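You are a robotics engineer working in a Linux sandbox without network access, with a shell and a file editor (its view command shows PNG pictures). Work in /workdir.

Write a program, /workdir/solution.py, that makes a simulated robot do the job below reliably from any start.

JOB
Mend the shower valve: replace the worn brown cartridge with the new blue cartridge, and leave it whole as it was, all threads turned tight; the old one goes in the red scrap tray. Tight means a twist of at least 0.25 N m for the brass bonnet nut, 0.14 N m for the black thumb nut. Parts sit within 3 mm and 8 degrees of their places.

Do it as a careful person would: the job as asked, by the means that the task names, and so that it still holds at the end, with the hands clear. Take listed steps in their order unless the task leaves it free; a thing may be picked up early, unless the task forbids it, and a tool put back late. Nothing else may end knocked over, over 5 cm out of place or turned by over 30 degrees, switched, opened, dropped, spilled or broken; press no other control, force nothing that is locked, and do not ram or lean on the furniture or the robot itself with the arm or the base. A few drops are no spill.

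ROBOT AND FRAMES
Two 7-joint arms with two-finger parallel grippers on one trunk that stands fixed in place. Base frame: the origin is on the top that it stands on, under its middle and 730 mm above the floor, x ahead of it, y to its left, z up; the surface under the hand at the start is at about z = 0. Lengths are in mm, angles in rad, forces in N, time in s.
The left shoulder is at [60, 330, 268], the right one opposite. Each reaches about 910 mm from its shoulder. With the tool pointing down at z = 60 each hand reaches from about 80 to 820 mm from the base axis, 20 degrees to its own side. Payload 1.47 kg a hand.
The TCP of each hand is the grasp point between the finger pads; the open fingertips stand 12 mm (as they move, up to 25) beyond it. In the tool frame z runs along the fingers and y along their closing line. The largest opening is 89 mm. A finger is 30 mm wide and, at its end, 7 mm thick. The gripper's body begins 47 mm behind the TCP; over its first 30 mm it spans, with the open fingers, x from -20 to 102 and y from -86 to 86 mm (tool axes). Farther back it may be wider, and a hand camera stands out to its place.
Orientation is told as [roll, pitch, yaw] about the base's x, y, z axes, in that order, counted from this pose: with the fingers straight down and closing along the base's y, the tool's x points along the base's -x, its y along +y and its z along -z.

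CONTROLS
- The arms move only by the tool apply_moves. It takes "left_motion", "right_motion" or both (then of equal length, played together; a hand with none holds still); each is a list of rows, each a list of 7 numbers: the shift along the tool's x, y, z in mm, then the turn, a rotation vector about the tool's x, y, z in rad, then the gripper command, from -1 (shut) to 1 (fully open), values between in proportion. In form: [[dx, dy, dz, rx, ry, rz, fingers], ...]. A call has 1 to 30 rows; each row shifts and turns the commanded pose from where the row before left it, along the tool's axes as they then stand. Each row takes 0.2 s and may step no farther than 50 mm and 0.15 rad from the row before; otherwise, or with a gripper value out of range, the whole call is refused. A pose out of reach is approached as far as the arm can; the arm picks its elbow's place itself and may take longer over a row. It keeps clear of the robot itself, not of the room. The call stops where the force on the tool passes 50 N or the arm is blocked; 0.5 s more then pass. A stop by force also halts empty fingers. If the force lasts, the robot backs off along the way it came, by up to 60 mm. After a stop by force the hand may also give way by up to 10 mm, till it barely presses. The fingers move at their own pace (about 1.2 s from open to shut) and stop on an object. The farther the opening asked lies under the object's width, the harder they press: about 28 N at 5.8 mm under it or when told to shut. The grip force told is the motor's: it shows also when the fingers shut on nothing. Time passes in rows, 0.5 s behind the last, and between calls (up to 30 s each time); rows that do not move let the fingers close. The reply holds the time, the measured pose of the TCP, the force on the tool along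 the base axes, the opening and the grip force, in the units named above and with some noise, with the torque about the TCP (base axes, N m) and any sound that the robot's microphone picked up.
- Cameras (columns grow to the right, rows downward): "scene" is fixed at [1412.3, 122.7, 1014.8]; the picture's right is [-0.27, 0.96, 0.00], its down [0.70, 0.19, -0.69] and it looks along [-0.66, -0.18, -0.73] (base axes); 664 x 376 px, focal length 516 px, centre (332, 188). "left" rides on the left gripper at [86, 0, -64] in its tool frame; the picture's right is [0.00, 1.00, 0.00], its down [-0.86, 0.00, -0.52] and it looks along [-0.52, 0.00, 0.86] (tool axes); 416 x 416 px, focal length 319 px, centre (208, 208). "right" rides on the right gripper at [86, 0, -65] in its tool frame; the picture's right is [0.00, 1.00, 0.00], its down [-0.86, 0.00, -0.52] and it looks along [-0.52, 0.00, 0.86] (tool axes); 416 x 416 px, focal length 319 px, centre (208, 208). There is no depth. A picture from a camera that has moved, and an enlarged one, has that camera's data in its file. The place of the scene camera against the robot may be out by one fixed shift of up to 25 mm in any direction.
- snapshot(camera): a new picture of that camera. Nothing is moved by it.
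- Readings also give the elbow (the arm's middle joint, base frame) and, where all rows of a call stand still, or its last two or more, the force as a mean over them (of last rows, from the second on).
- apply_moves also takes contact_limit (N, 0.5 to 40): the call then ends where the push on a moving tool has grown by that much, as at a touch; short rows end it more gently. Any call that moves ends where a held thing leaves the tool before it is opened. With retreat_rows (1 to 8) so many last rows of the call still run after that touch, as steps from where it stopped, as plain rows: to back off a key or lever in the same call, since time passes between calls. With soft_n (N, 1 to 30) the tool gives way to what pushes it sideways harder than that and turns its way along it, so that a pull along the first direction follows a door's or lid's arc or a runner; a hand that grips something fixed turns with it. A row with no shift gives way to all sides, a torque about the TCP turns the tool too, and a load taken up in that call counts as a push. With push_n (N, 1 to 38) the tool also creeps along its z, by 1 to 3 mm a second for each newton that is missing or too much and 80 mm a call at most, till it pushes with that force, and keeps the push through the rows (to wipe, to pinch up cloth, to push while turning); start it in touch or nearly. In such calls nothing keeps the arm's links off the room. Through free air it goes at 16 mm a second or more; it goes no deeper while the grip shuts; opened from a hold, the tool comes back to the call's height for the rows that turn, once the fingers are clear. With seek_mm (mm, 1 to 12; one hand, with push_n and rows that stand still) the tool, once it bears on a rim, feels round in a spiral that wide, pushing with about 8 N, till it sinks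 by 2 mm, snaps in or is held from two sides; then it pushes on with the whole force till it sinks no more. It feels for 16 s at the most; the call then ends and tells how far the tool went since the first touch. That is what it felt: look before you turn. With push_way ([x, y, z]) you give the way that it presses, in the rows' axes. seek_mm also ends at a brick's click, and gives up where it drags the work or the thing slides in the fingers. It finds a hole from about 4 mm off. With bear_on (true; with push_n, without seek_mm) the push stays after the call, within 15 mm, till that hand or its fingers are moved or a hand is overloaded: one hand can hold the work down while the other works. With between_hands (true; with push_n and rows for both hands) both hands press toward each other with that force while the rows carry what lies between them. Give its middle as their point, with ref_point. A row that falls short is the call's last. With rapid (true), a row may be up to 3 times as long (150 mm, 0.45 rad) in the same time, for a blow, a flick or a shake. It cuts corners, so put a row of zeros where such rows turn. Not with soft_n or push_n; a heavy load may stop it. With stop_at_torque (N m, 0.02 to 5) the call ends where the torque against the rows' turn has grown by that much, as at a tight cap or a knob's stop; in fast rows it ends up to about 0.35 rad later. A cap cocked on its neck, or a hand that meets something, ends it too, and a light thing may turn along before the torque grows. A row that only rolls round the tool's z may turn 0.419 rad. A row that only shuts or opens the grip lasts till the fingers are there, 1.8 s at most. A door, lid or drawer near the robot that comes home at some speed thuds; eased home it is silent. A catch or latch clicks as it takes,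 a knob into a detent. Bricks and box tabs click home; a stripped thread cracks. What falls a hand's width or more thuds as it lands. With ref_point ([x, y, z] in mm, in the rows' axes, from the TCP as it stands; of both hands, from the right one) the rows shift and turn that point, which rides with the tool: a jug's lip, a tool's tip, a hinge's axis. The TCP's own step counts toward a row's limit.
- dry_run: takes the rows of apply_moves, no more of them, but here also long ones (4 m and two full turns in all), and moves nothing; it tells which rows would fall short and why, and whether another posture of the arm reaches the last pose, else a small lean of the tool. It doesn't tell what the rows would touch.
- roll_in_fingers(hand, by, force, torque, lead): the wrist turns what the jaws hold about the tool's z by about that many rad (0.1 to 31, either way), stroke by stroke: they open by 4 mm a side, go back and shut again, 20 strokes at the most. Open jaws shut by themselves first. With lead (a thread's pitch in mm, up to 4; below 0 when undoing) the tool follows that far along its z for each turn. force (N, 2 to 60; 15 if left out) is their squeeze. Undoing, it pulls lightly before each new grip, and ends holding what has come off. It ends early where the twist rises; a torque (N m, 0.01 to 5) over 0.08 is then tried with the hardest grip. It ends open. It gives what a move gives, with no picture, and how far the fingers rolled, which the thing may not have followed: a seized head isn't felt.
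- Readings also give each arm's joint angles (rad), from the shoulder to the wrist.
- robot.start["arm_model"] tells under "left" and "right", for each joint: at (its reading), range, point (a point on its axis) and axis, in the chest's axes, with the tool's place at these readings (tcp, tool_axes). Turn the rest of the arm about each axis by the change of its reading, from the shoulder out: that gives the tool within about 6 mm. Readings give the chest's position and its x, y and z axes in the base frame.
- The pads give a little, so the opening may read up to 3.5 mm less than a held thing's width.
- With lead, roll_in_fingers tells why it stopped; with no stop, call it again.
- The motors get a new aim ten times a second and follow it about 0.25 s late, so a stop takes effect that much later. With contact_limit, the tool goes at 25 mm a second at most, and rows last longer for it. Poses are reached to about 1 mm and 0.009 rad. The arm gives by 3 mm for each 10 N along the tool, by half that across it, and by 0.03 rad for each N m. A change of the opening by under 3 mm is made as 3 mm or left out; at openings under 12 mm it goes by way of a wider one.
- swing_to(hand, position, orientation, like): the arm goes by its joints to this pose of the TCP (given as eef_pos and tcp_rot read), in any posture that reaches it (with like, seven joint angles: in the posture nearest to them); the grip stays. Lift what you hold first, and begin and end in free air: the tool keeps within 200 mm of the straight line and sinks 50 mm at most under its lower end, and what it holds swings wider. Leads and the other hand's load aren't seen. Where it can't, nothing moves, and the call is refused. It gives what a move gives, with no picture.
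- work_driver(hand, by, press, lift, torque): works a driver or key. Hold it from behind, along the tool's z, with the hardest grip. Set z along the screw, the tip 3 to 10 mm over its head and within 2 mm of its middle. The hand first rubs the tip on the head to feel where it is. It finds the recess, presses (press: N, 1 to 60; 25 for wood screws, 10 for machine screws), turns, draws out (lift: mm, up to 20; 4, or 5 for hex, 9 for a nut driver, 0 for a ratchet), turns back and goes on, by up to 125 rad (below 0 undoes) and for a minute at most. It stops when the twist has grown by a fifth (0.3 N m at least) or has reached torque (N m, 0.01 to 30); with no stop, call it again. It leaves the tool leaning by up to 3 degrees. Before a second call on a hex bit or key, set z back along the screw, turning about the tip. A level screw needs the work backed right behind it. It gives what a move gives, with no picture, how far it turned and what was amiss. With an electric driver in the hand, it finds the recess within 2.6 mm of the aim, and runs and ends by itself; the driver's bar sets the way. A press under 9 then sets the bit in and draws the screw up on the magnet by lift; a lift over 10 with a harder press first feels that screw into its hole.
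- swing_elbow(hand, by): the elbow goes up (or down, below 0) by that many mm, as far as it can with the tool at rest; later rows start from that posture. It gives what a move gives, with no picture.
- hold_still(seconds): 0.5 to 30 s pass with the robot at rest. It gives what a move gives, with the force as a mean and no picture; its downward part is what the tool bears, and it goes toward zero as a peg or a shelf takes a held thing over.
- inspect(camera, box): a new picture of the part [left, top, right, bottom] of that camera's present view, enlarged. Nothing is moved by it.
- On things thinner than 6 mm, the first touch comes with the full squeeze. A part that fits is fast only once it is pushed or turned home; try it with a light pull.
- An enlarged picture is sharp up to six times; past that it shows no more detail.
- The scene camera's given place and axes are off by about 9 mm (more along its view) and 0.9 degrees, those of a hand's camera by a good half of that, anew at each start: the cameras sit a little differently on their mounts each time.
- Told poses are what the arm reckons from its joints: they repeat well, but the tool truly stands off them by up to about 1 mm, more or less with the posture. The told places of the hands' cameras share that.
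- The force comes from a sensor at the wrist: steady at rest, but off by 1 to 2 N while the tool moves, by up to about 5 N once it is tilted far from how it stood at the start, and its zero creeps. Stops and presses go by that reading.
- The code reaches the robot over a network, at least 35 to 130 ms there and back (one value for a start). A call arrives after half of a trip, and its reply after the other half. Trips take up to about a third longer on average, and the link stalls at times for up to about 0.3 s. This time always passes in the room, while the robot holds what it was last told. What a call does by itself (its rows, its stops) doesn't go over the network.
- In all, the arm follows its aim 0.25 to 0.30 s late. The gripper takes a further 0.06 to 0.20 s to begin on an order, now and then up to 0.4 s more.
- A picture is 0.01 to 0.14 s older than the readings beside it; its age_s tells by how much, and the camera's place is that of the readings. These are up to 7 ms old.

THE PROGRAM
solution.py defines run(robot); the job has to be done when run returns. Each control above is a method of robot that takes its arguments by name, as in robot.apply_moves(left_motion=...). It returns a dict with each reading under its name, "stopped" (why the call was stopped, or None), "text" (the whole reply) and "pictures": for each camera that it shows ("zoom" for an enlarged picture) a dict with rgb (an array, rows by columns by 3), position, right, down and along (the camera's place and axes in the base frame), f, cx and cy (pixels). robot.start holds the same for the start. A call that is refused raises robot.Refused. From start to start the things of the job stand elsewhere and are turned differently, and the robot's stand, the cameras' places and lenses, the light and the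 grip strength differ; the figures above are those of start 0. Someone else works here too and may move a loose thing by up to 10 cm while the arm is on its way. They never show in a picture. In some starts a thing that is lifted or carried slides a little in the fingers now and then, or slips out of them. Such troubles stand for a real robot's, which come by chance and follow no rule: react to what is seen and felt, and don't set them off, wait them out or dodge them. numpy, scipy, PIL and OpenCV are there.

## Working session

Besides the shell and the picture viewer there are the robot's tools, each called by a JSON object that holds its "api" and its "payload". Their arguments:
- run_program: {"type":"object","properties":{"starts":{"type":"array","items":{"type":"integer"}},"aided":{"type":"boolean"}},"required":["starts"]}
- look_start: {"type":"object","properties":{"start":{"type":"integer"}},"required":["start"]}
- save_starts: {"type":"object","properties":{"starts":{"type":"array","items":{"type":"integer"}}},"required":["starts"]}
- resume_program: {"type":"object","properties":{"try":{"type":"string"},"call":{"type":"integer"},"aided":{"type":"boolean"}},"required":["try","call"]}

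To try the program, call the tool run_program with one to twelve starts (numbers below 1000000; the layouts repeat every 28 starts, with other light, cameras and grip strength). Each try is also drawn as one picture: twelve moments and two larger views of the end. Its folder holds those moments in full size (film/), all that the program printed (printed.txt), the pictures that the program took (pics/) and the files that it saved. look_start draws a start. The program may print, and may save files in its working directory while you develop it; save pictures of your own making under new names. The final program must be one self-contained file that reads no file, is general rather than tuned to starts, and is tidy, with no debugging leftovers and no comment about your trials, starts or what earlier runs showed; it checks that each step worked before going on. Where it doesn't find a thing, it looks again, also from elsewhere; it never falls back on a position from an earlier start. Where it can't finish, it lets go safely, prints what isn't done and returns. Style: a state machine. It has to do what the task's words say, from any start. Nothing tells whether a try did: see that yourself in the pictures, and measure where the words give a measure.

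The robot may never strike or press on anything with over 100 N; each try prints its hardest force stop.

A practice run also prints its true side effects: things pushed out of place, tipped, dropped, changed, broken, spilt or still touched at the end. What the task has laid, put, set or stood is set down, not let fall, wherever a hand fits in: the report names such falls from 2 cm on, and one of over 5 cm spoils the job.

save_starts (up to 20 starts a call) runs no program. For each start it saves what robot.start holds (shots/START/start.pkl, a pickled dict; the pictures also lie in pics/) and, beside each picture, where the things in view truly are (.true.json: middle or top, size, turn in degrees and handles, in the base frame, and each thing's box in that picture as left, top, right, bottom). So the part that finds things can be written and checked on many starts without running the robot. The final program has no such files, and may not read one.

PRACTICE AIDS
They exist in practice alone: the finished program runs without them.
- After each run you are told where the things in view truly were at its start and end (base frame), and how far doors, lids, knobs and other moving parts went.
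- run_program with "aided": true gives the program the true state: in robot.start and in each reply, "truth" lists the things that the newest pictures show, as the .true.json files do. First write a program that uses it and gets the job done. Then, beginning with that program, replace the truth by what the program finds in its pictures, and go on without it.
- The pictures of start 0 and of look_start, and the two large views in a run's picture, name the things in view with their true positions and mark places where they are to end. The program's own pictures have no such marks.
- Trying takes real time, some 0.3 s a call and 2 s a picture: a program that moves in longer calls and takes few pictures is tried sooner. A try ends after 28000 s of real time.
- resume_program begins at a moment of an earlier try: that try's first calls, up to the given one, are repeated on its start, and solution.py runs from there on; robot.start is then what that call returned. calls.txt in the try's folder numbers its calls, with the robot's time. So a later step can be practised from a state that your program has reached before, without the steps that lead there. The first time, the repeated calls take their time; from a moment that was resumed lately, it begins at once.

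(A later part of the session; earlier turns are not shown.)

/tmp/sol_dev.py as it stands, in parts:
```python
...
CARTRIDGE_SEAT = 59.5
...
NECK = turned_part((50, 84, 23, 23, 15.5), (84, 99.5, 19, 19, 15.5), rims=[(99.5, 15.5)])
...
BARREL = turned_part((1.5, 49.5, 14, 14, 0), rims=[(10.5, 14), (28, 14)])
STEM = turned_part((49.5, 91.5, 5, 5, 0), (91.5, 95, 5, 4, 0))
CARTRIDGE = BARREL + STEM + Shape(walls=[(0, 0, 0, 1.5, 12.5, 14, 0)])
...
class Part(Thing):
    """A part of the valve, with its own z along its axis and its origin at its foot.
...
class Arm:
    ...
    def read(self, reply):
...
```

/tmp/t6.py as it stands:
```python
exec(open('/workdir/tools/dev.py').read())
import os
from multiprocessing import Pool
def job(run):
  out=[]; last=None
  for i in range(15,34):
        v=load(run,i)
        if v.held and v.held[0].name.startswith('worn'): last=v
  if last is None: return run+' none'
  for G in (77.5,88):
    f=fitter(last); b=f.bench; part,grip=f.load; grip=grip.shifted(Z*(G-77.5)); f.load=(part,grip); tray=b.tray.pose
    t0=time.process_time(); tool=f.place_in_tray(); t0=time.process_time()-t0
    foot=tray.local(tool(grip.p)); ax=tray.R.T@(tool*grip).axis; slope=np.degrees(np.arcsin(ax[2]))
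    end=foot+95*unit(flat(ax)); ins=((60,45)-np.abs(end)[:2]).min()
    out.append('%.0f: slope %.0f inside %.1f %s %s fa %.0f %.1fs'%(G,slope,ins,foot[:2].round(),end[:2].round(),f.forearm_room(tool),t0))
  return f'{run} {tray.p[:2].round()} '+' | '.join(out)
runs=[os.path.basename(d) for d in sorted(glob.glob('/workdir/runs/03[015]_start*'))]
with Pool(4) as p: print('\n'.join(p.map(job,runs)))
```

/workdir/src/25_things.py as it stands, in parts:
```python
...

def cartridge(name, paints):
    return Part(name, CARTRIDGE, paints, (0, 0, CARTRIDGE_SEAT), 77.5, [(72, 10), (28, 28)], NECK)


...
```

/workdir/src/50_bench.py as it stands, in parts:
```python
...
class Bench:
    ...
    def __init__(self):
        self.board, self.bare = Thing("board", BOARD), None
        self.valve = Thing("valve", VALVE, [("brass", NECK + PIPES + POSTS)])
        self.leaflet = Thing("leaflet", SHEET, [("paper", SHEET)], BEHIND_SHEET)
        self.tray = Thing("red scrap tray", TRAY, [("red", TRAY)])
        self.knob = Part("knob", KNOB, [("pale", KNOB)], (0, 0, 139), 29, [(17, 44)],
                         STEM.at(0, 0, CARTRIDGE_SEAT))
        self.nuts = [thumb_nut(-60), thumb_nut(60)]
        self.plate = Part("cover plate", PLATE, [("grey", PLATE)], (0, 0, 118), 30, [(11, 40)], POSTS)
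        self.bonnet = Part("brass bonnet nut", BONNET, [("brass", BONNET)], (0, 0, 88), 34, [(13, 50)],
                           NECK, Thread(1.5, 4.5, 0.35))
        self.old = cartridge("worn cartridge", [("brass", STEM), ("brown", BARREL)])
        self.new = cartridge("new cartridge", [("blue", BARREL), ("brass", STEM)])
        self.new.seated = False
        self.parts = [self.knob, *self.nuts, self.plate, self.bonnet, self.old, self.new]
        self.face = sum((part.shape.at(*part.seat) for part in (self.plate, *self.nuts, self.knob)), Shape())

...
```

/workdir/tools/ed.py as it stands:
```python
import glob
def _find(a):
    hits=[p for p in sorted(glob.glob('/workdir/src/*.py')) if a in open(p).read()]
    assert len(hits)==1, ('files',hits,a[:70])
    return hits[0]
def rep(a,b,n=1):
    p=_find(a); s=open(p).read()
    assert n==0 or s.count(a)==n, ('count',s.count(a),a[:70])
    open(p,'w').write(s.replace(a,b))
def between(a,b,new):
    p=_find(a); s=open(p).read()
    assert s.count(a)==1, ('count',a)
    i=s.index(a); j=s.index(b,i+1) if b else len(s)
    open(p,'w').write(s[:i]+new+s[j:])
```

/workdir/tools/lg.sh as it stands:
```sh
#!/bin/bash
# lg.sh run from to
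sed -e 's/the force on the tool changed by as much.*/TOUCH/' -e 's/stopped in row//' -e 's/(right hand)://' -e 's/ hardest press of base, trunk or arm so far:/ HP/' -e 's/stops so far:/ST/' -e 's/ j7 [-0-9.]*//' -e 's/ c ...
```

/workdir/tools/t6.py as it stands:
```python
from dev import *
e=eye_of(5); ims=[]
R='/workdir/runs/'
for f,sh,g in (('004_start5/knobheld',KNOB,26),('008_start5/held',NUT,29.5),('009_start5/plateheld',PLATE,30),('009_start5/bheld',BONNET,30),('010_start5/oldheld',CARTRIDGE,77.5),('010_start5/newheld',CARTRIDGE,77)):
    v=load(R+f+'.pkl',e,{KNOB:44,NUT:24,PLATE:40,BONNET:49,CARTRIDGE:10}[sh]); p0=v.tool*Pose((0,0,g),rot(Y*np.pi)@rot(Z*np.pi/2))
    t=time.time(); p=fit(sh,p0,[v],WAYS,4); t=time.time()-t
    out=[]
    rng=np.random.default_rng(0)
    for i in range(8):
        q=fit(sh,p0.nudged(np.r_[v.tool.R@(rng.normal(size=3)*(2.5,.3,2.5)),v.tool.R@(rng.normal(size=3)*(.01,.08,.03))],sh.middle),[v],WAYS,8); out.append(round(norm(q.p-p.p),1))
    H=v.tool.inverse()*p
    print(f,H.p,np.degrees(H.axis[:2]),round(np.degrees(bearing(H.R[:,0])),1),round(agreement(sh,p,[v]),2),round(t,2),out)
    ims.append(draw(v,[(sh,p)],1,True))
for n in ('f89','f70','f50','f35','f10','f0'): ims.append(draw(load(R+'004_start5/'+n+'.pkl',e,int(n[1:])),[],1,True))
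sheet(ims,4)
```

```bash
cd /workdir && sed -i "s#glob.glob('/workdir/runs/03\[015\]_start\*'))\]#glob.glob('/workdir/runs/03[015]_start*')) if 'start32' not in d]#" /tmp/t6.py && OMP_NUM_THREADS=1 python /tmp/t6.py
```

```text
030_start31 [626. 272.] 78: slope 26 inside 12.6 [42. -4.] [-46.  32.] fa 23 0.5s | 88: slope 26 inside 12.6 [42. -4.] [-46.  32.] fa 28 0.5s
030_start33 [709.  29.] 78: slope 52 inside 12.6 [-42.  -4.] [46. 32.] fa 38 1.7s | 88: slope 45 inside 15.2 [-42. -28.] [33. 30.] fa 26 1.6s
030_start43 [815.  30.] 78: slope 26 inside 13.5 [38. 16.] [-44. -31.] fa 31 0.9s | 88: slope 26 inside 12.6 [42.  4.] [-46. -32.] fa 23 0.9s
030_start44 [780.  66.] 78: slope 26 inside 12.6 [42.  4.] [-46. -32.] fa 29 0.9s | 88: slope 26 inside 12.6 [42.  4.] [-46. -32.] fa 35 0.9s
030_start45 [886.  32.] 78: slope 42 inside -0.8 [ 18. -12.] [-57.  46.] fa 9 0.8s | 88: slope 45 inside 3.7 [26. -8.] [-56.  39.] fa 25 0.8s
030_start46 [817.  31.] 78: slope 26 inside 15.7 [38. 20.] [-44. -27.] fa 27 0.8s | 88: slope 26 inside 12.6 [42.  4.] [-46. -32.] fa 23 0.9s
030_start47 [561. 149.] 78: slope 26 inside 12.6 [-42.   4.] [ 46. -32.] fa 38 1.1s | 88: slope 26 inside 12.6 [-42.   4.] [ 46. -32.] fa 38 1.1s
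030_start48 [883.  28.] 78: slope 42 inside 3.8 [38. 16.] [-56.  28.] fa 4 0.9s | 88: slope 42 inside 7.8 [42.  4.] [-52.  16.] fa 12 0.7s
030_start49 [780.  66.] 78: slope 26 inside 12.6 [42.  4.] [-46. -32.] fa 29 0.9s | 88: slope 26 inside 12.6 [42.  4.] [-46. -32.] fa 35 0.9s
030_start63 [815.  30.] 78: slope 26 inside 13.5 [38. 16.] [-44. -31.] fa 30 0.8s | 88: slope 26 inside 12.6 [42.  4.] [-46. -32.] fa 23 0.9s
030_start66 [886.  31.] 78: slope 42 inside 2.6 [ 18. -16.] [-57.  42.] fa 5 0.8s | 88: slope 45 inside 4.6 [34.  4.] [-54.  40.] fa 20 0.8s
031_start50 [814.  29.] 78: slope 26 inside 13.5 [38. 16.] [-44. -31.] fa 31 0.8s | 88: slope 26 inside 12.6 [42.  4.] [-46. -32.] fa 24 0.8s
031_start51 [694. 157.] 78: slope 38 inside 10.2 [42.  0.] [-50. -25.] fa 29 0.8s | 88: slope 38 inside 10.2 [42.  0.] [-50. -25.] fa 36 0.8s
031_start52 [886.  29.] 78: slope 42 inside -0.8 [ 18. -12.] [-57.  46.] fa 7 0.8s | 88: slope 42 inside 3.8 [38.  8.] [-56.  20.] fa 12 0.8s
031_start53 [815.  30.] 78: slope 26 inside 13.5 [38. 16.] [-44. -31.] fa 31 0.9s | 88: slope 26 inside 12.6 [42.  4.] [-46. -32.] fa 23 0.8s
031_start54 [814.  30.] 78: slope 26 inside 13.5 [38. 16.] [-44. -31.] fa 31 0.8s | 88: slope 26 inside 12.6 [42.  4.] [-46. -32.] fa 23 0.8s
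031_start55 [815.  30.] 78: slope 26 inside 13.5 [38. 16.] [-44. -31.] fa 30 0.9s | 88: slope 26 inside 12.6 [42.  4.] [-46. -32.] fa 23 0.9s
031_start56 [817.  29.] 78: slope 26 inside 13.5 [38. 16.] [-44. -31.] fa 30 0.8s | 88: slope 26 inside 12.6 [42.  4.] [-46. -32.] fa 23 0.8s
031_start57 [815.  31.] 78: slope 26 inside 13.5 [38. 16.] [-44. -31.] fa 31 0.8s | 88: slope 26 inside 12.6 [42.  4.] [-46. -32.] fa 23 0.8s
031_start60 [671. 168.] 78: slope 26 inside 12.6 [42.  4.] [-46. -32.] fa 38 1.1s | 88: slope 26 inside 12.6 [42.  4.] [-46. -32.] fa 38 1.0s
031_start64 [886.  30.] 78: slope 42 inside -0.8 [ 18. -12.] [-57.  46.] fa 9 0.8s | 88: slope 42 inside 3.8 [38.  8.] [-56.  20.] fa 14 0.8s
031_start69 [814. 101.] 78: slope 26 inside 10.2 [38.  4.] [-50. -32.] fa 36 0.7s | 88: slope 26 inside 12.6 [42.  4.] [-46. -32.] fa 38 0.7s
031_start75 [560. 151.] 78: slope 26 inside 12.6 [-42.   4.] [ 46. -32.] fa 38 1.2s | 88: slope 26 inside 12.6 [-42.   4.] [ 46. -32.] fa 38 1.1s
035_start58 [708. 120.] 78: slope 32 inside 15.2 [-38.  28.] [ 37. -30.] fa 22 0.7s | 88: slope 32 inside 15.2 [-42.  28.] [ 33. -30.] fa 26 0.7s
035_start59 [622. 271.] 78: slope 32 inside 14.2 [-42.   8.] [ 46. -28.] fa 20 0.6s | 88: slope 32 inside 12.6 [-42.   4.] [ 46. -32.] fa 25 0.6s
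035_start61 [709.  24.] 78: slope 48 inside 14.2 [-42.  16.] [ 46. -20.] fa 38 1.6s | 88: slope 48 inside 14.2 [-42.  12.] [ 46. -24.] fa 38 1.5s
035_start62 [882.  26.] 78: slope 42 inside 3.2 [ 22. -16.] [-53.  42.] fa 7 0.9s | 88: slope 42 inside 7.8 [42.  4.] [-52.  16.] fa 12 0.7s
035_start65 [884.  28.] 78: slope 42 inside -0.8 [ 18. -12.] [-57.  46.] fa 7 0.9s | 88: slope 45 inside 6.2 [34. -0.] [-54.  36.] fa 21 0.8s
035_start67 [810.  27.] 78: slope 26 inside 13.5 [38. 16.] [-44. -31.] fa 34 0.9s | 88: slope 26 inside 12.6 [42.  4.] [-46. -32.] fa 26 0.9s
035_start68 [813.  25.] 78: slope 26 inside 12.6 [42.  4.] [-46. -32.] fa 21 0.8s | 88: slope 26 inside 12.6 [42.  4.] [-46. -32.] fa 27 0.8s
035_start70 [813.  28.] 78: slope 26 inside 13.5 [38. 16.] [-44. -31.] fa 32 0.9s | 88: slope 26 inside 12.6 [42.  4.] [-46. -32.] fa 24 0.9s
035_start71 [812.  28.] 78: slope 26 inside 12.6 [42.  4.] [-46. -32.] fa 21 0.8s | 88: slope 26 inside 12.6 [42.  4.] [-46. -32.] fa 26 0.8s
035_start72 [777.  62.] 78: slope 26 inside 12.6 [42.  4.] [-46. -32.] fa 33 0.9s | 88: slope 26 inside 12.6 [42.  4.] [-46. -32.] fa 38 0.9s
035_start73 [886.  29.] 78: slope 42 inside -0.8 [ 18. -12.] [-57.  46.] fa 9 0.9s | 88: slope 42 inside 3.8 [38.  8.] [-56.  20.] fa 13 0.8s
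035_start74 [812.  27.] 78: slope 26 inside 13.5 [38. 16.] [-44. -31.] fa 32 0.8s | 88: slope 26 inside 12.6 [42.  4.] [-46. -32.] fa 24 0.8s
```

```bash
cd /workdir && python - <<'E'
exec(open('/workdir/tools/ed.py').read())
rep('''def cartridge(name, paints):
    return Part(name, CARTRIDGE, paints, (0, 0, CARTRIDGE_SEAT), 77.5, [(72, 10), (28, 28)], NECK)''',
'''def cartridge(name, paints, grip):
    return Part(name, CARTRIDGE, paints, (0, 0, CARTRIDGE_SEAT), grip, [(72, 10), (28, 28)], NECK)''')
rep('''        self.old = cartridge("worn cartridge", [("brass", STEM), ("brown", BARREL)])
        self.new = cartridge("new cartridge", [("blue", BARREL), ("brass", STEM)])
''','''        # The worn cartridge is held by its tip, to reach far; the new one down by its barrel, to be pushed in.
        self.old = cartridge("worn cartridge", [("brass", STEM), ("brown", BARREL)], 88)
        self.new = cartridge("new cartridge", [("blue", BARREL), ("brass", STEM)], 77.5)
''')
E
for s in 58 59 72 62; do echo $s; grep -E "roll_0|^== (take_off|fit_on|park)" runs/035_start$s/printed.txt | sed -e 's/^== \([a-z_]*\).*/|\1/' -e 's/.* J [^ ]* [^ ]* \([^ ]*\) .* E \([^ ]*\).*/\1(\2)/' | tr '\n' ' ' | cut -c1-1500; echo; done; W=170 tools/lg.sh 035_start58 "== take_off .black" "== park" | sed -n 1,50p
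```

```text
58
|take_off |park |take_off -0.3(5/290) -0.2(2/289) -0.0(1/290) 0.1(-0/290) 0.1(-2/290) 0.2(-2/290) 0.2(-3/290) 0.2(-3/290) 0.2(-2/290) |park |take_off 0.4(-36/247) 0.5(-50/243) 0.5(-50/243) 0.5(-51/243) 0.5(-51/243) 0.5(-51/243) 0.5(-51/243) 0.5(-50/243) 0.5(-46/244) |park |take_off |park |take_off 1.2(-134/229) 1.1(-125/234) 1.0(-96/249) 0.8(-73/258) |park |take_off |fit_on |fit_on -0.1(5/269) -0.1(4/268) -0.1(4/268) -0.1(3/268) 0.2(-14/267) 0.5(-34/266) |fit_on |fit_on 0.2(-2/290) 0.2(-2/290) 0.2(-2/290) 0.2(-3/290) 0.2(-2/290) 0.2(-2/290) 0.2(-2/290) 0.2(-3/290) 0.2(-3/290) 0.2(-4/289) 0.3(-4/290) |fit_on 0.0(-1/249) -0.0(3/249) -0.1(5/248) -0.1(6/249) -0.1(6/249) -0.1(8/249) -0.1(9/248) -0.1(9/248) -0.1(9/247) 0.3(-28/246) 0.5(-50/243) |fit_on 

59
|take_off |park |take_off -0.0(1/285) 0.1(-3/286) 0.2(-7/285) 0.3(-9/285) 0.4(-11/285) 0.4(-12/286) 0.4(-13/286) 0.4(-14/286) 0.4(-14/286) |park |take_off 1.2(-142/172) 1.1(-134/181) 1.0(-119/193) 0.9(-107/202) 0.9(-97/209) 0.8(-88/214) 0.8(-81/217) 0.7(-76/219) 0.7(-67/223) |park |take_off |park |take_off 0.8(-73/247) 0.8(-73/248) 0.7(-69/249) 0.7(-66/250) |park |take_off |fit_on |fit_on 0.1(-7/260) 0.1(-5/259) 0.1(-4/259) 0.0(-4/259) 0.3(-28/256) 0.6(-61/251) |fit_on |fit_on 0.3(-10/285) 0.3(-9/286) 0.3(-8/286) 0.3(-9/285) 0.3(-8/286) 0.3(-8/285) 0.3(-8/286) 0.3(-8/285) 0.3(-8/285) 0.4(-13/285) 0.5(-17/285) |fit_on 0.1(-4/234) 0.0(-1/234) -0.0(1/234) -0.0(3/233) -0.0(3/234) -0.0(5/234) -0.0(4/233) -0.1(5/234) -0.1(5/234) 0.4(-36/230) 0.6(-65/223) |fit_on 

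72
|take_off |park |take_off -0.2(1/293) -0.1(0/293) 0.0(-0/293) 0.1(-0/293) 0.1(-0/293) 0.2(-0/293) 0.2(-0/293) 0.2(-0/293) 0.2(1/293) |park |take_off 1.2(-134/210) 1.1(-123/218) 1.0(-109/226) 0.9(-96/233) 0.8(-81/240) 0.7(-70/244) 0.7(-64/246) 0.7(-60/248) 0.6(-52/250) |park |take_off |park |take_off 0.5(-33/272) 0.5(-34/271) 0.5(-34/271) 0.5(-33/272) |park |take_off |fit_on |fit_on -0.1(3/275) -0.0(2/274) -0.0(1/273) 0.0(-0/273) 0.2(-14/273) 0.5(-30/271) |fit_on |fit_on 0.3(1/293) 0.3(0/293) 0.3(-0/293) 0.3(0/293) 0.3(-0/293) 0.3(-0/293) 0.2(0/293) 0.2(-1/293) 0.2(-0/293) 0.3(-1/292) 0.3(-1/293) |fit_on 0.1(-7/256) 0.0(-1/256) 0.0(-0/256) -0.0(2/255) -0.0(2/255) -0.0(2/255) -0.0(3/255) -0.0(4/255) -0.1(5/255) 0.3(-28/253) 0.6(-49/249) |fit_on 

62
|take_off |park |take_off -0.3(18/269) -0.1(10/270) -0.0(2/270) 0.0(-2/270) 0.1(-7/270) 0.2(-12/270) 0.3(-16/270) 0.3(-19/270) 0.3(-19/270) |park |take_off 0.6(-60/194) 0.6(-61/193) 0.6(-58/194) 0.5(-57/196) 0.5(-56/196) 0.5(-55/197) 0.5(-55/197) 0.5(-54/198) 0.5(-49/200) |park |take_off |park |take_off 0.8(-92/216) 0.8(-90/218) 0.7(-80/222) 0.7(-71/226) |park |take_off |fit_on |fit_on -0.1(9/239) -0.1(13/237) -0.2(16/237) -0.2(17/236) 0.1(-13/237) 0.5(-54/230) |fit_on |fit_on -0.0(0/270) -0.0(1/271) -0.0(2/270) -0.0(3/271) -0.1(3/270) -0.1(4/271) -0.1(4/270) -0.1(4/270) -0.1(4/270) 0.2(-11/269) 0.3(-23/269) |fit_on -0.2(16/206) -0.2(20/205) -0.2(21/204) -0.2(22/205) -0.2(22/204) -0.2(23/203) -0.2(24/204) -0.2(24/204) -0.2(24/204) 0.3(-26/202) 0.5(-52/196) |fit_on 

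== take_off [black thumb nut] call 51 t86 wall169
 #52 t88 apply7 [545.8, -126.3, 240.5] [-0.002, -0.004, 2.358] F [0.4, 0.1, -0.1] gap 59.3 J 1.0 0.2 -0.6 1.8 0.1 1.2 1.1 E 31/277
 #53 t89 apply1 [546.6, -124.1, 240.3] [0.0, -0.005, 2.36] F [0.1, 0.0, -0.5] gap 59.3 J 1.0 0.2 -0.6 1.8 0.1 1.2 1.1 E 32/276
 fit (v12) (P[ 523.29 -106.14 0. ] yaw45.0 0.64)
 first_hold black thumb nut -> Hold([ 480.89 -148.59 152. ] lean[0. 0. 0.] side-45 w25 o40 c0.60)
 #56 t91 apply1 [546.5, -124.0, 240.0] [0.005, 0.002, 2.36] F [0.1, 0.3, -0.3] gap 40.1 J 1.0 0.2 -0.6 1.8 0.1 1.2 1.1 E 32/276
 #57 t92 apply4 [481.0, -148.9, 172.5] [0.005, 0.002, 2.36] F [0.4, 0.2, 0.2] gap 40.1 J 1.0 0.0 -0.6 2.2 0.0 0.9 1.2 E 6/291
 #58 t94 apply5c [481.0, -148.4, 152.5] [0.007, 0.002, 2.36] F [0.0, 0.5, -0.2] gap 40.1 J 1.0 0.1 -0.6 2.2 0.0 0.9 1.2 E 11/289
 #59 t95 apply1 [481.0, -148.3, 152.4] [0.007, 0.002, 2.36] F [0.3, 0.6, 0.0] gap 24.9 J 1.0 0.1 -0.6 2.2 0.0 0.9 1.2 E 11/289
 #60 t96 apply1 [481.0, -148.3, 152.4] [0.007, 0.002, 2.36] F [0.1, 0.4, -0.1] gap 32.9 J 1.0 0.1 -0.6 2.2 0.0 0.9 1.2 E 11/289
 #61 t99 apply8 [481.4, -149.2, 151.6] [-0.004, -0.009, 1.513] F [0.1, 0.1, -0.1] gap 32.9 J 1.0 0.1 -0.6 2.2 0.1 0.9 2.0 E 10/290
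 #62 t118 roll_0 [479.8, -147.5, 152.3] [0.005, -0.002, -0.787] F [0.2, 0.2, -0.2] gap 37.6 J 0.7 0.1 -0.3 2.2 0.0 0.9 -2.0 E 5/290 fingers rolled: -3.997 strokes: 3
 #63 t119 apply1 [479.8, -147.5, 152.3] [0.005, -0.002, -0.787] F [0.1, 0.2, -0.3] gap 32.9 J 0.7 0.1 -0.3 2.2 0.0 0.9 -2.0 E 5/290
 #64 t126 apply30 [481.2, -149.3, 151.9] [-0.005, 0.002, 1.529] F [0.2, 0.1, -0.3] gap 32.9 J 0.8 0.1 -0.4 2.2 0.0 0.9 2.0 E 6/290
 #65 t137 roll_0 [480.1, -147.9, 152.3] [-0.004, 0.002, -0.747] F [0.5, 0.1, -0.6] gap 37.6 J 0.6 0.1 -0.2 2.2 0.0 0.9 -2.0 E 2/289 fingers rolled: -3.997 strokes: 2
 #66 t138 apply1 [480.1, -147.9, 152.3] [-0.004, 0.002, -0.747] F [0.3, 0.1, -0.5] gap 33.6 J 0.6 0.1 -0.2 2.2 0.0 0.9 -2.0 E 2/289
 #67 t144 apply30 [481.1, -149.1, 152.4] [-0.004, -0.002, 1.539] F [0.1, -0.2, -0.3] gap 33.6 J 0.6 0.1 -0.2 2.2 0.0 0.9 2.0 E 3/290
 #68 t156 roll_0 [480.5, -148.1, 152.9] [0.002, -0.003, -0.738] F [0.0, 0.0, -0.3] gap 36.5 J 0.5 0.1 -0.0 2.2 0.0 0.9 -2.0 E 1/290 fingers rolled: -3.997 strokes: 2
 #69 t157 apply1 [480.5, -148.1, 152.8] [0.002, -0.003, -0.738] F [-0.1, -0.1, -0.3] gap 33.2 J 0.5 0.1 -0.0 2.2 0.0 0.9 -2.0 E 1/290
 #70 t164 apply30 [480.8, -148.4, 152.9] [-0.002, 0.0, 1.548] F [0.0, 0.1, -0.4] gap 33.2 J 0.5 0.1 -0.1 2.2 0.0 0.9 2.0 E 1/290
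 #71 t175 roll_0 [480.7, -148.2, 153.4] [-0.002, -0.003, -0.731] F [0.2, 0.4, -0.3] gap 35.1 J 0.4 0.1 0.1 2.2 -0.0 0.9 -2.0 E -0/290 fingers rolled: -3.997 strokes: 2
 #72 t176 apply1 [480.7, -148.2, 153.4] [-0.002, -0.003, -0.731] F [0.3, 0.2, -0.3] gap 32.5 J 0.4 0.1 0.1 2.2 -0.0 0.9 -2.0 E -0/290
 #73 t183 apply30 [480.7, -148.4, 153.7] [0.002, 0.002, 1.558] F [-0.1, 0.5, -0.4] gap 32.5 J 0.4 0.1 -0.0 2.2 0.0 0.9 2.0 E 1/290
 #74 t194 roll_0 [480.7, -148.3, 154.4] [0.002, -0.002, -0.726] F [0.2, 0.2, -0.7] gap 35.1 J 0.3 0.1 0.1 2.2 -0.0 0.9 -2.0 E -2/290 fingers rolled: -3.997 strokes: 2
 #75 t196 apply1 [480.7, -148.3, 154.4] [0.002, -0.002, -0.726] F [0.2, 0.3, -0.5] gap 32.5 J 0.3 0.1 0.1 2.2 -0.0 0.9 -2.0 E -2/290
 #76 t202 apply30 [480.8, -148.5, 154.0] [-0.002, 0.002, 1.557] F [-0.2, 0.2, -0.6] gap 32.5 J 0.4 0.1 0.0 2.2 -0.0 0.9 2.0 E -0/290
 #77 t214 roll_0 [480.6, -148.2, 154.5] [0.002, 0.0, -0.721] F [0.2, 0.3, -0.5] gap 35.1 J 0.3 0.1 0.2 2.2 -0.0 0.9 -2.0 E -2/290 fingers rolled: -3.997 strokes: 2
 #78 t215 apply1 [480.7, -148.2, 154.5] [0.002, 0.0, -0.721] F [0.0, 0.2, -0.7] gap 32.5 J 0.3 0.1 0.2 2.2 -0.0 0.9 -2.0 E -2/290
 #79 t222 apply30 [481.0, -149.0, 154.8] [-0.002, 0.0, 1.555] F [0.0, 0.3, -0.5] gap 32.5 J 0.3 0.1 0.1 2.2 -0.0 0.9 2.0 E -1/290
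 #80 t233 roll_0 [480.4, -148.0, 155.2] [0.002, 0.002, -0.728] F [0.0, 0.0, -0.6] gap 36.5 J 0.2 0.1 0.2 2.2 -0.0 0.9 -2.0 E -3/290 fingers rolled: -3.997 strokes: 2
 #81 t234 apply1 [480.4, -148.0, 155.2] [0.002, 0.002, -0.728] F [0.0, 0.1, -0.6] gap 33.2 J 0.2 0.1 0.2 2.2 -0.0 0.9 -2.0 E -3/290
 #82 t241 apply30 [480.9, -148.4, 155.7] [-0.002, 0.0, 1.559] F [-0.1, 0.0, -0.7] gap 33.2 J 0.3 0.1 0.1 2.2 -0.0 0.9 2.0 E -2/290
 #83 t253 roll_0 [480.9, -148.5, 156.4] [0.002, 0.002, -0.726] F [0.1, 0.2, -0.7] gap 35.1 J 0.2 0.1 0.2 2.2 -0.0 0.9 -2.0 E -3/290 fingers rolled: -3.997 strokes: 2
 #84 t254 apply1 [480.9, -148.5, 156.3] [0.002, 0.002, -0.726] F [0.2, 0.2, -0.8] gap 32.5 J 0.2 0.1 0.2 2.2 -0.0 0.9 -2.0 E -3/290
 #85 t260 apply30 [480.8, -148.6, 156.5] [-0.002, 0.0, 1.56] F [0.0, 0.5, -0.6] gap 32.5 J 0.3 0.0 0.1 2.2 -0.0 0.9 2.0 E -2/290
 #86 t272 roll_0 [481.0, -148.3, 156.9] [0.0, 0.002, -1.005] F [0.3, 0.2, -0.6] gap 36.5 J 0.2 0.1 0.2 2.2 -0.0 0.9 -1.7 E -2/290 fingers rolled: -3.718 strokes: 2
 #87 t273 apply1 [481.0, -148.2, 156.8] [0.0, 0.002, -1.005] F [0.4, 0.2, -0.6] gap 33.2 J 0.2 0.1 0.2 2.2 -0.0 0.9 -1.7 E -2/290
 #88 t279 apply28 [481.0, -148.3, 157.0] [-0.002, 0.0, 1.557] F [0.1, 0.3, -0.7] gap 33.2 J 0.3 0.0 0.1 2.2 -0.0 0.9 2.0 E -2/290
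 #89 t281 apply1 [481.0, -148.1, 157.0] [-0.002, 0.0, 1.557] F [0.2, 0.4, -0.7] gap 24.3 J 0.3 0.0 0.1 2.2 -0.0 0.9 2.0 E -2/290
 #90 t287 apply29 [481.2, -148.3, 157.3] [-0.002, 0.0, -0.724] F [-0.6, 0.7, 2.1] gap 24.3 J 0.2 0.1 0.2 2.2 -0.0 0.9 -2.0 E -3/290
 #91 t288 apply1 [480.7, -148.8, 158.0] [-0.002, 0.0, -0.724] F [0.0, 0.3, -0.9] gap 24.3 J 0.2 0.1 0.2 2.2 -0.0 0.9 -2.0 E -3/290
 #92 t289 apply1 [480.6, -148.8, 159.3] [-0.002, 0.0, -0.724] F [-0.2, 0.1, -1.0] gap 24.3 J 0.2 0.0 0.2 2.2 -0.0 0.9 -2.0 E -3/290
 #93 t289 apply1 [480.9, -148.7, 161.6] [-0.002, 0.0, -0.724] F [-0.2, 0.1, -1.0] gap 24.3 J 0.2 0.0 0.2 2.2 -0.0 0.9 -2.0 E -3/291
 #94 t290 apply1 [481.0, -148.6, 162.4] [-0.002, 0.0, -0.724] F [0.1, 0.2, -1.0] gap 24.3 J 0.2 0.0 0.2 2.2 -0.0 0.9 -2.0 E -3/291
 stroke_and_pull black thumb nut -> True
 #95 t291 apply3c [480.8, -148.7, 174.6] [-0.002, 0.0, -0.724] F [-0.2, 0.6, -0.8] gap 24.3 J 0.2 0.0 0.2 2.2 -0.0 0.9 -2.0 E -2/292
== park [black thumb nut] call 95 t291 wall637
== take_off [black thumb nut] call 99 t302 wall657
 #100 t304 apply7 [545.6, -125.5, 240.1] [0.002, 0.002, 2.354] F [0.0, 0.4, -1.2] gap 39.5 J 0.4 0.2 -0.1 1.8 0.0 1.2 1.2 E 2/279
 fit (v13) (P[ 523.18 -106.49 0. ] yaw45.0 0.62)
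```

```bash
cd /workdir && ls && cat tools/build.sh && ls runs | tail -15 && wc -l src/*.py
```

```text
out
pics
runs
shots
solution.py
src
src_bak_025
src_bak_027
src_bak_029
src_bak_031
start0
tools
#!/bin/bash
# build.sh [dev] [extra python]
cd /workdir
if [ "$1" = dev ]; then cat src/*.py tools/hook.py > solution.py; echo "$2" >> solution.py; else cat src/*.py > solution.py; fi
python -c "exec(compile(open('solution.py').read(),'solution.py','exec'))" && wc -l solution.py
032_start64
033_start64
034_start64
035_start58
035_start59
035_start61
035_start62
035_start65
035_start67
035_start68
035_start70
035_start71
035_start72
035_start73
035_start74
   16 src/00_head.py
  109 src/10_geom.py
  158 src/20_shape.py
   88 src/25_things.py
  284 src/30_view.py
  159 src/40_arm.py
  109 src/50_bench.py
  137 src/55_guess.py
  295 src/60_look.py
  439 src/70_hand.py
  215 src/80_job.py
 2009 total
```

```bash
cd /workdir && cat src/00_head.py src/10_geom.py src/20_shape.py src/25_things.py
```

```text
"""Mends the shower valve with the right arm and its hand camera.

Every thing is a small solid model. Colour says roughly where it is; fitting the model's edges
to the pictures says exactly where. The same models keep the hand clear of what stands about.
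The job itself is the state machine in class Job. Lengths are in mm, angles in rad, forces in N.
"""
import copy
import re
from functools import cached_property, lru_cache
from itertools import islice, product

import cv2
import numpy as np
from scipy.optimize import least_squares
from scipy.spatial.transform import Rotation

# ---------------------------------------------------------------- geometry

X, Y, Z = np.eye(3)
DOWN = np.diag([-1.0, 1.0, -1.0])       # tool axes at roll = pitch = yaw = 0
DEGREE = np.pi / 180


def vec(*values):
    return np.array(values, float)


def unit(v):
    return v / (np.linalg.norm(v, axis=-1, keepdims=True) + 1e-12)


def norm(v):
    return float(np.linalg.norm(v))


def rot(axis_angle):
    return cv2.Rodrigues(np.array(axis_angle, float))[0]


def rotvec(R):
    return Rotation.from_matrix(R).as_rotvec()


def wrap(angle):
    return (angle + np.pi) % (2 * np.pi) - np.pi


def bearing(v):
    return float(np.arctan2(v[1], v[0]))


def heading(angle):
    return vec(np.cos(angle), np.sin(angle), 0)


def flat(v):
    return vec(v[0], v[1], 0)


def around(count):
    return np.arange(count) * 2 * np.pi / count


def shifts(farthest, step):
    """A grid of level shifts, the shortest first."""
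    steps = np.arange(-farthest, farthest + 1, step)
    return sorted((vec(x, y, 0) for x in steps for y in steps), key=norm)


def angle_between(a, b):
    return float(np.arctan2(norm(np.cross(a, b)), np.dot(a, b)))


def swing(a, b):
    """The least rotation that takes direction a to direction b."""
    axis = np.cross(a, b)
    if norm(axis) < 1e-9:
        axis = np.cross(a, X if abs(a[0]) < 0.9 else Y)
    return rot(unit(axis) * angle_between(a, b))


def hand_axes(side, lean=0.0):
    """Tool axes with the camera toward bearing `side`; `lean` tips the fingers that way."""
    return rot(heading(side - np.pi / 2) * lean) @ rot(Z * (side + np.pi)) @ DOWN


class Pose:
    """A place and three axes. Calling it maps its own points to the outer frame."""

    def __init__(self, p, R=None):
        self.p = np.array(p, float)
        self.R = np.eye(3) if R is None else np.array(R, float)

    def __call__(self, points):
        return np.asarray(points, float) @ self.R.T + self.p

    def __mul__(self, other):
        return Pose(self(other.p), self.R @ other.R)

    def local(self, points):
        return (np.asarray(points, float) - self.p) @ self.R

    def inverse(self):
        return Pose(-self.p @ self.R, self.R.T)

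    def shifted(self, shift):
        return Pose(self.p + shift, self.R)

    def raised_to(self, z):
        return self.shifted(Z * max(0.0, z - self.p[2]))

    def nudged(self, twist, pivot=(0, 0, 0)):
        """Shifted by twist[:3] and turned by twist[3:] about one of its own points."""
        R = rot(twist[3:]) @ self.R
        return Pose(self(pivot) + twist[:3] - R @ pivot, R)

    @property
    def axis(self):
        return self.R[:, 2]

    @property
    def tilt(self):
        return angle_between(self.axis, Z)


# ---------------------------------------------------------------- shapes

class Shape:
    """A rigid thing made of round walls and boxes, with the edges that a camera sees on it.

    walls: (x, y, low z, high z, low radius, high radius, bore radius)
    boxes: (low corner, high corner)
    rims:  (x, y, z, radius)
    lines: (one end, other end)
    """

    def __init__(self, walls=(), boxes=(), rims=(), lines=()):
        self.walls, self.boxes = list(walls), [(vec(*a), vec(*b)) for a, b in boxes]
        self.rims, self.lines = list(rims), [(vec(*a), vec(*b)) for a, b in lines]

    def __add__(self, other):
        return Shape(self.walls + other.walls, self.boxes + other.boxes,
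                     self.rims + other.rims, self.lines + other.lines)

    def at(self, x, y, z):
        d = vec(x, y, z)
        return Shape([(w[0] + x, w[1] + y, w[2] + z, w[3] + z, *w[4:]) for w in self.walls],
                     [(a + d, b + d) for a, b in self.boxes],
                     [(r[0] + x, r[1] + y, r[2] + z, r[3]) for r in self.rims],
                     [(a + d, b + d) for a, b in self.lines])

    @cached_property
    def hulls(self):
        """The corner points of each wall and each box."""
        ring = np.array([heading(a) for a in around(16)])
        corners = np.array(list(np.ndindex(2, 2, 2)))
        return ([np.vstack([ring * r0 + (x, y, z0), ring * r1 + (x, y, z1)])
                 for x, y, z0, z1, r0, r1, _ in self.walls]
                + [low + corners * (high - low) for low, high in self.boxes])

    @cached_property
    def corners(self):
        return np.vstack(self.hulls)

    @cached_property
    def middle(self):
        return (self.corners.min(0) + self.corners.max(0)) / 2

    @cached_property
    def radius(self):
        return float(np.linalg.norm(self.corners - self.middle, axis=1).max())

    @cached_property
    def bulk(self):
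        """Points that fill the shape closely."""
        low, high = self.corners.min(0), self.corners.max(0)
        points = high - 0.1 - 1.7 * np.indices(np.ceil((high - low) / 1.7).astype(int)).reshape(3, -1).T
        return points[self.distance(points) < 0]

    def skin(self, spacing):
        """Points all over the surface."""
        points = []
        for x, y, z0, z1, r0, r1, _ in self.walls:
            ring = np.array([heading(a) for a in around(max(6, int(6.3 * r0 / spacing)))])
            for t in np.linspace(0, 1, 2 + int((z1 - z0) / spacing)):
                points.append(ring * (r0 + t * (r1 - r0)) + (x, y, z0 + t * (z1 - z0)))
        for low, high in self.boxes:
            counts = 2 + ((high - low) // spacing).astype(int)
            grid = np.array(list(np.ndindex(*counts))) / (counts - 1)
            points.append(low + grid[((grid == 0) | (grid == 1)).any(1)] * (high - low))
        return np.vstack(points)

    def distance(self, points):
        """How far each point lies outside at least; below zero inside."""
        x, y, z = np.moveaxis(points, -1, 0)
        nearest = np.full(x.shape, np.inf)
        for cx, cy, z0, z1, r0, r1, bore in self.walls:
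            r = np.hypot(x - cx, y - cy)
            beside = r - (r0 if r0 == r1 else np.interp(z, (z0, z1), (r0, r1)))
            if bore:
                beside = np.maximum(beside, bore - r)
            nearest = np.minimum(nearest, np.maximum(beside, np.maximum(z0 - z, z - z1)))
        for low, high in self.boxes:
            nearest = np.minimum(nearest, np.maximum(low - points, points - high).max(-1))
        return nearest

    def hides(self, points, eye, grown=0.0):
        """Which points cannot be seen from the eye because this shape is in the way."""
        steps = np.r_[0.6:6:0.6, 6:40:1.5, 40:130:2.5][:, None]
        return (self.distance(points[:, None] + steps * unit(eye - points)[:, None]) < grown).any(1)

    def outline(self, eye, spacing):
        """Points on the edges that the eye sees, and the edges' directions there."""
        points, ways, lines = [], [], list(self.lines)
        for x, y, z, r in self.rims:
            a = around(max(6, int(2 * np.pi * r / spacing)))
            points.append(np.c_[x + r * np.cos(a), y + r * np.sin(a), z + 0 * a])
            ways.append(np.c_[-np.sin(a), np.cos(a), 0 * a])
        for x, y, z0, z1, r0, r1, _ in self.walls:
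            to_eye = eye - (x, y, z0)
            cosine = (r0 + (r1 - r0) / (z1 - z0) * to_eye[2]) / (norm(to_eye[:2]) + 1e-9)
            for side in (-1, 1) if abs(cosine) < 1 else ():
                out = heading(bearing(to_eye) + side * np.arccos(cosine))
                lines.append((vec(x, y, z0) + r0 * out, vec(x, y, z1) + r1 * out))
        for a, b in lines:
            count = max(1, int(norm(np.cross(b - a, unit(eye - a))) / spacing))
            points.append(a + np.outer((np.arange(count) + 0.5) / count, b - a))
            ways.append(np.tile(unit(b - a), (count, 1)))
        points, ways = np.vstack(points), np.vstack(ways)
        seen = ~self.hides(points, eye, -0.15)
        return points[seen], ways[seen]


def turned_part(*walls, rims=()):
    """A round part from its walls (low z, high z, low radius, high radius, bore radius)."""
    edges = {(z, r) for z0, z1, r0, r1, _ in walls for z, r in ((z0, r0), (z1, r1))}
    return Shape([(0, 0, *w) for w in walls], rims=[(0, 0, *e) for e in sorted(edges | set(rims))])


def rectangle(half_x, half_y, z):
    corners = [(half_x * a, half_y * b, z) for a, b in ((1, 1), (-1, 1), (-1, -1), (1, -1))]
    return list(zip(corners, corners[1:] + corners[:1]))


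def slab(half_x, half_y, low, high):
    return Shape(boxes=[((-half_x, -half_y, low), (half_x, half_y, high))],
                 lines=rectangle(half_x, half_y, high))


# ---------------------------------------------------------------- the hand

WIDE_OPEN = 89.0
PALM = Shape(boxes=[((20, -24, -100), (102, 24, -47)), ((-20, -30, -77), (20, 30, -47)),
                    ((-38, -55, -160), (38, 55, -77))])
WRIST = turned_part((-297, -268, 97, 126, 0), (-268, -226, 126, 126, 0), (-226, -197, 126, 97, 0),
                    (-197, -160, 50, 50, 0))        # whichever way it is bent


def finger_reach(gap):
    """How far the fingertips stand beyond the TCP at this opening."""
    return float(np.interp(gap, [0, 10, 25, 35, 50, 70, 89], [24.8, 25.4, 25.3, 24.9, 23.3, 18.8, 12.5]))


@lru_cache(None)
def fingers(gap):
    """The fingers and their links in the tool frame."""
    tip, boxes = finger_reach(gap), []
    for side in (-1, 1):
        for half, y0, y1, z0, z1 in ((15, 0, 7, -38, 0), (12, 6, 14, -45, -15), (15, 4, 22, -54, -38),
                                     (15, 8, 41, -85, -52)):
            y = sorted((side * (gap / 2 + y0), side * (gap / 2 + y1)))
            boxes.append(((-half, y[0], tip + z0), (half, y[1], tip + z1)))
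    return Shape(boxes=boxes)


@lru_cache(None)
def hand_points(gap):
    """Points all over the hand in the tool frame, and how much room each needs to spare."""
    groups = ((fingers(gap).skin(10), 0), (PALM.skin(14), 5), (WRIST.skin(20), 8))
    return (np.vstack([points for points, _ in groups]),
            np.concatenate([np.full(len(points), spare) for points, spare in groups]))


# ---------------------------------------------------------------- the things of the job

BOARD_TOP = 12.0
CARTRIDGE_SEAT = 59.5

STUD = turned_part((121, 135, 3, 3, 0), (135, 136, 3, 2, 0))
POST = turned_part((75, 118, 6, 6, 0)) + STUD
POSTS = POST.at(60, 0, 0) + POST.at(-60, 0, 0)
NECK = turned_part((50, 84, 23, 23, 15.5), (84, 99.5, 19, 19, 15.5), rims=[(99.5, 15.5)])
PIPES = Shape(boxes=[((-96, -11, 52), (-22, 11, 76)), ((22, -11, 52), (96, 11, 76))])
VALVE = slab(100, 65, BOARD_TOP, 50) + NECK + PIPES + POSTS

BARREL = turned_part((1.5, 49.5, 14, 14, 0), rims=[(10.5, 14), (28, 14)])
STEM = turned_part((49.5, 91.5, 5, 5, 0), (91.5, 95, 5, 4, 0))
CARTRIDGE = BARREL + STEM + Shape(walls=[(0, 0, 0, 1.5, 12.5, 14, 0)])
BONNET = Shape(walls=[(0, 0, 0, 22, 25, 25, 19.3), (0, 0, 21.5, 26, 25, 25, 7.25)],
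               rims=[(0, 0, z, r) for z, r in ((0, 25), (0, 20.2), (21.5, 8.2), (26, 25), (26, 7.25))])
PLATE = (slab(80, 55, 0, 3) + turned_part((3, 17, 20, 20, 8.6), rims=[(17, 8.6)])
         + Shape(rims=[(60, 0, 3, 4), (-60, 0, 3, 4)]))
NUT = turned_part((0, 4, 8, 8, 3.25), (4, 14, 12.5, 12.5, 3.25), rims=[(14, 3.25), (0, 3.25)])
KNOB = turned_part((0, 6.1, 15.8, 22, 0), (6.1, 28, 22, 22, 0), (28, 33.2, 22, 16.7, 0),
                   rims=[(33.4, 8), (0, 6.1)])

BOARD = slab(420, 170, 0, BOARD_TOP).at(0, -50, 0)       # in the valve's frame
TRAY_FLOOR = 4.0
TRAY = Shape(boxes=[((-65, -50, 0), (65, 50, TRAY_FLOOR)),
                    ((-65, -50, 0), (-60, 50, 30)), ((60, -50, 0), (65, 50, 30)),
                    ((-65, -50, 0), (65, -45, 30)), ((-65, 45, 0), (65, 50, 30))],
             lines=rectangle(65, 50, 30) + rectangle(60, 45, 30))
SHEET = slab(210, 148.5, -2, 0).at(0, 148.5, 0)          # from the middle of its lower edge
BEHIND_SHEET = Shape(boxes=[((-210, 0, -40), (210, 297, 0))])


class Thing:
    """Something on the bench. `paints` pairs each colour with the piece that shows it."""

    def __init__(self, name, shape, paints=(), solid=None):
        self.name, self.shape, self.paints = name, shape, paints
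        self.solid = solid or shape
        self.pose = None

    @property
    def place(self):
        return self.pose(self.shape.middle)


class Thread:
    """A thread's pitch, how far a part travels along it, and the torque to tighten it with."""

    def __init__(self, pitch, travel, twist):
        self.pitch, self.travel, self.twist = pitch, travel, twist
        self.angle = 2 * np.pi * travel / pitch

    def advance(self, angle):
        return self.pitch * angle / (2 * np.pi)


class Part(Thing):
    """A part of the valve, with its own z along its axis and its origin at its foot.

    seat:    where its foot is on the valve
    grip:    the TCP's height over its foot when it is held along its axis
    waists:  (height, width) of the places where it can be pinched; the first goes with `grip`
    guide:   the piece of the valve that it slips over or into, in the valve's frame
    """

    def __init__(self, name, shape, paints, seat, grip, waists, guide, thread=None):
        super().__init__(name, shape, paints)
        self.seat, self.grip, self.waists, self.guide, self.thread = vec(*seat), grip, waists, guide, thread
        self.width = waists[0][1]
        self.height = shape.corners[:, 2].max()
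        self.mouth = guide.corners[:, 2].max()
        self.round = not shape.boxes
        self.skin = shape.skin(8)
        foot = shape.corners[shape.corners[:, 2] == 0]
        self.steady = np.arctan2(foot[:, 1].max(), self.height / 2) / 2     # a tilt that it rights itself from
        self.seated = True


def cartridge(name, paints, grip):
    return Part(name, CARTRIDGE, paints, (0, 0, CARTRIDGE_SEAT), grip, [(72, 10), (28, 28)], NECK)


def thumb_nut(x):
    return Part("black thumb nut", NUT, [("black", NUT)], (x, 0, 121), 31, [(9, 25), (7, 25)], STUD.at(x, 0, 0),
                Thread(1.0, 6.0, 0.23))
```

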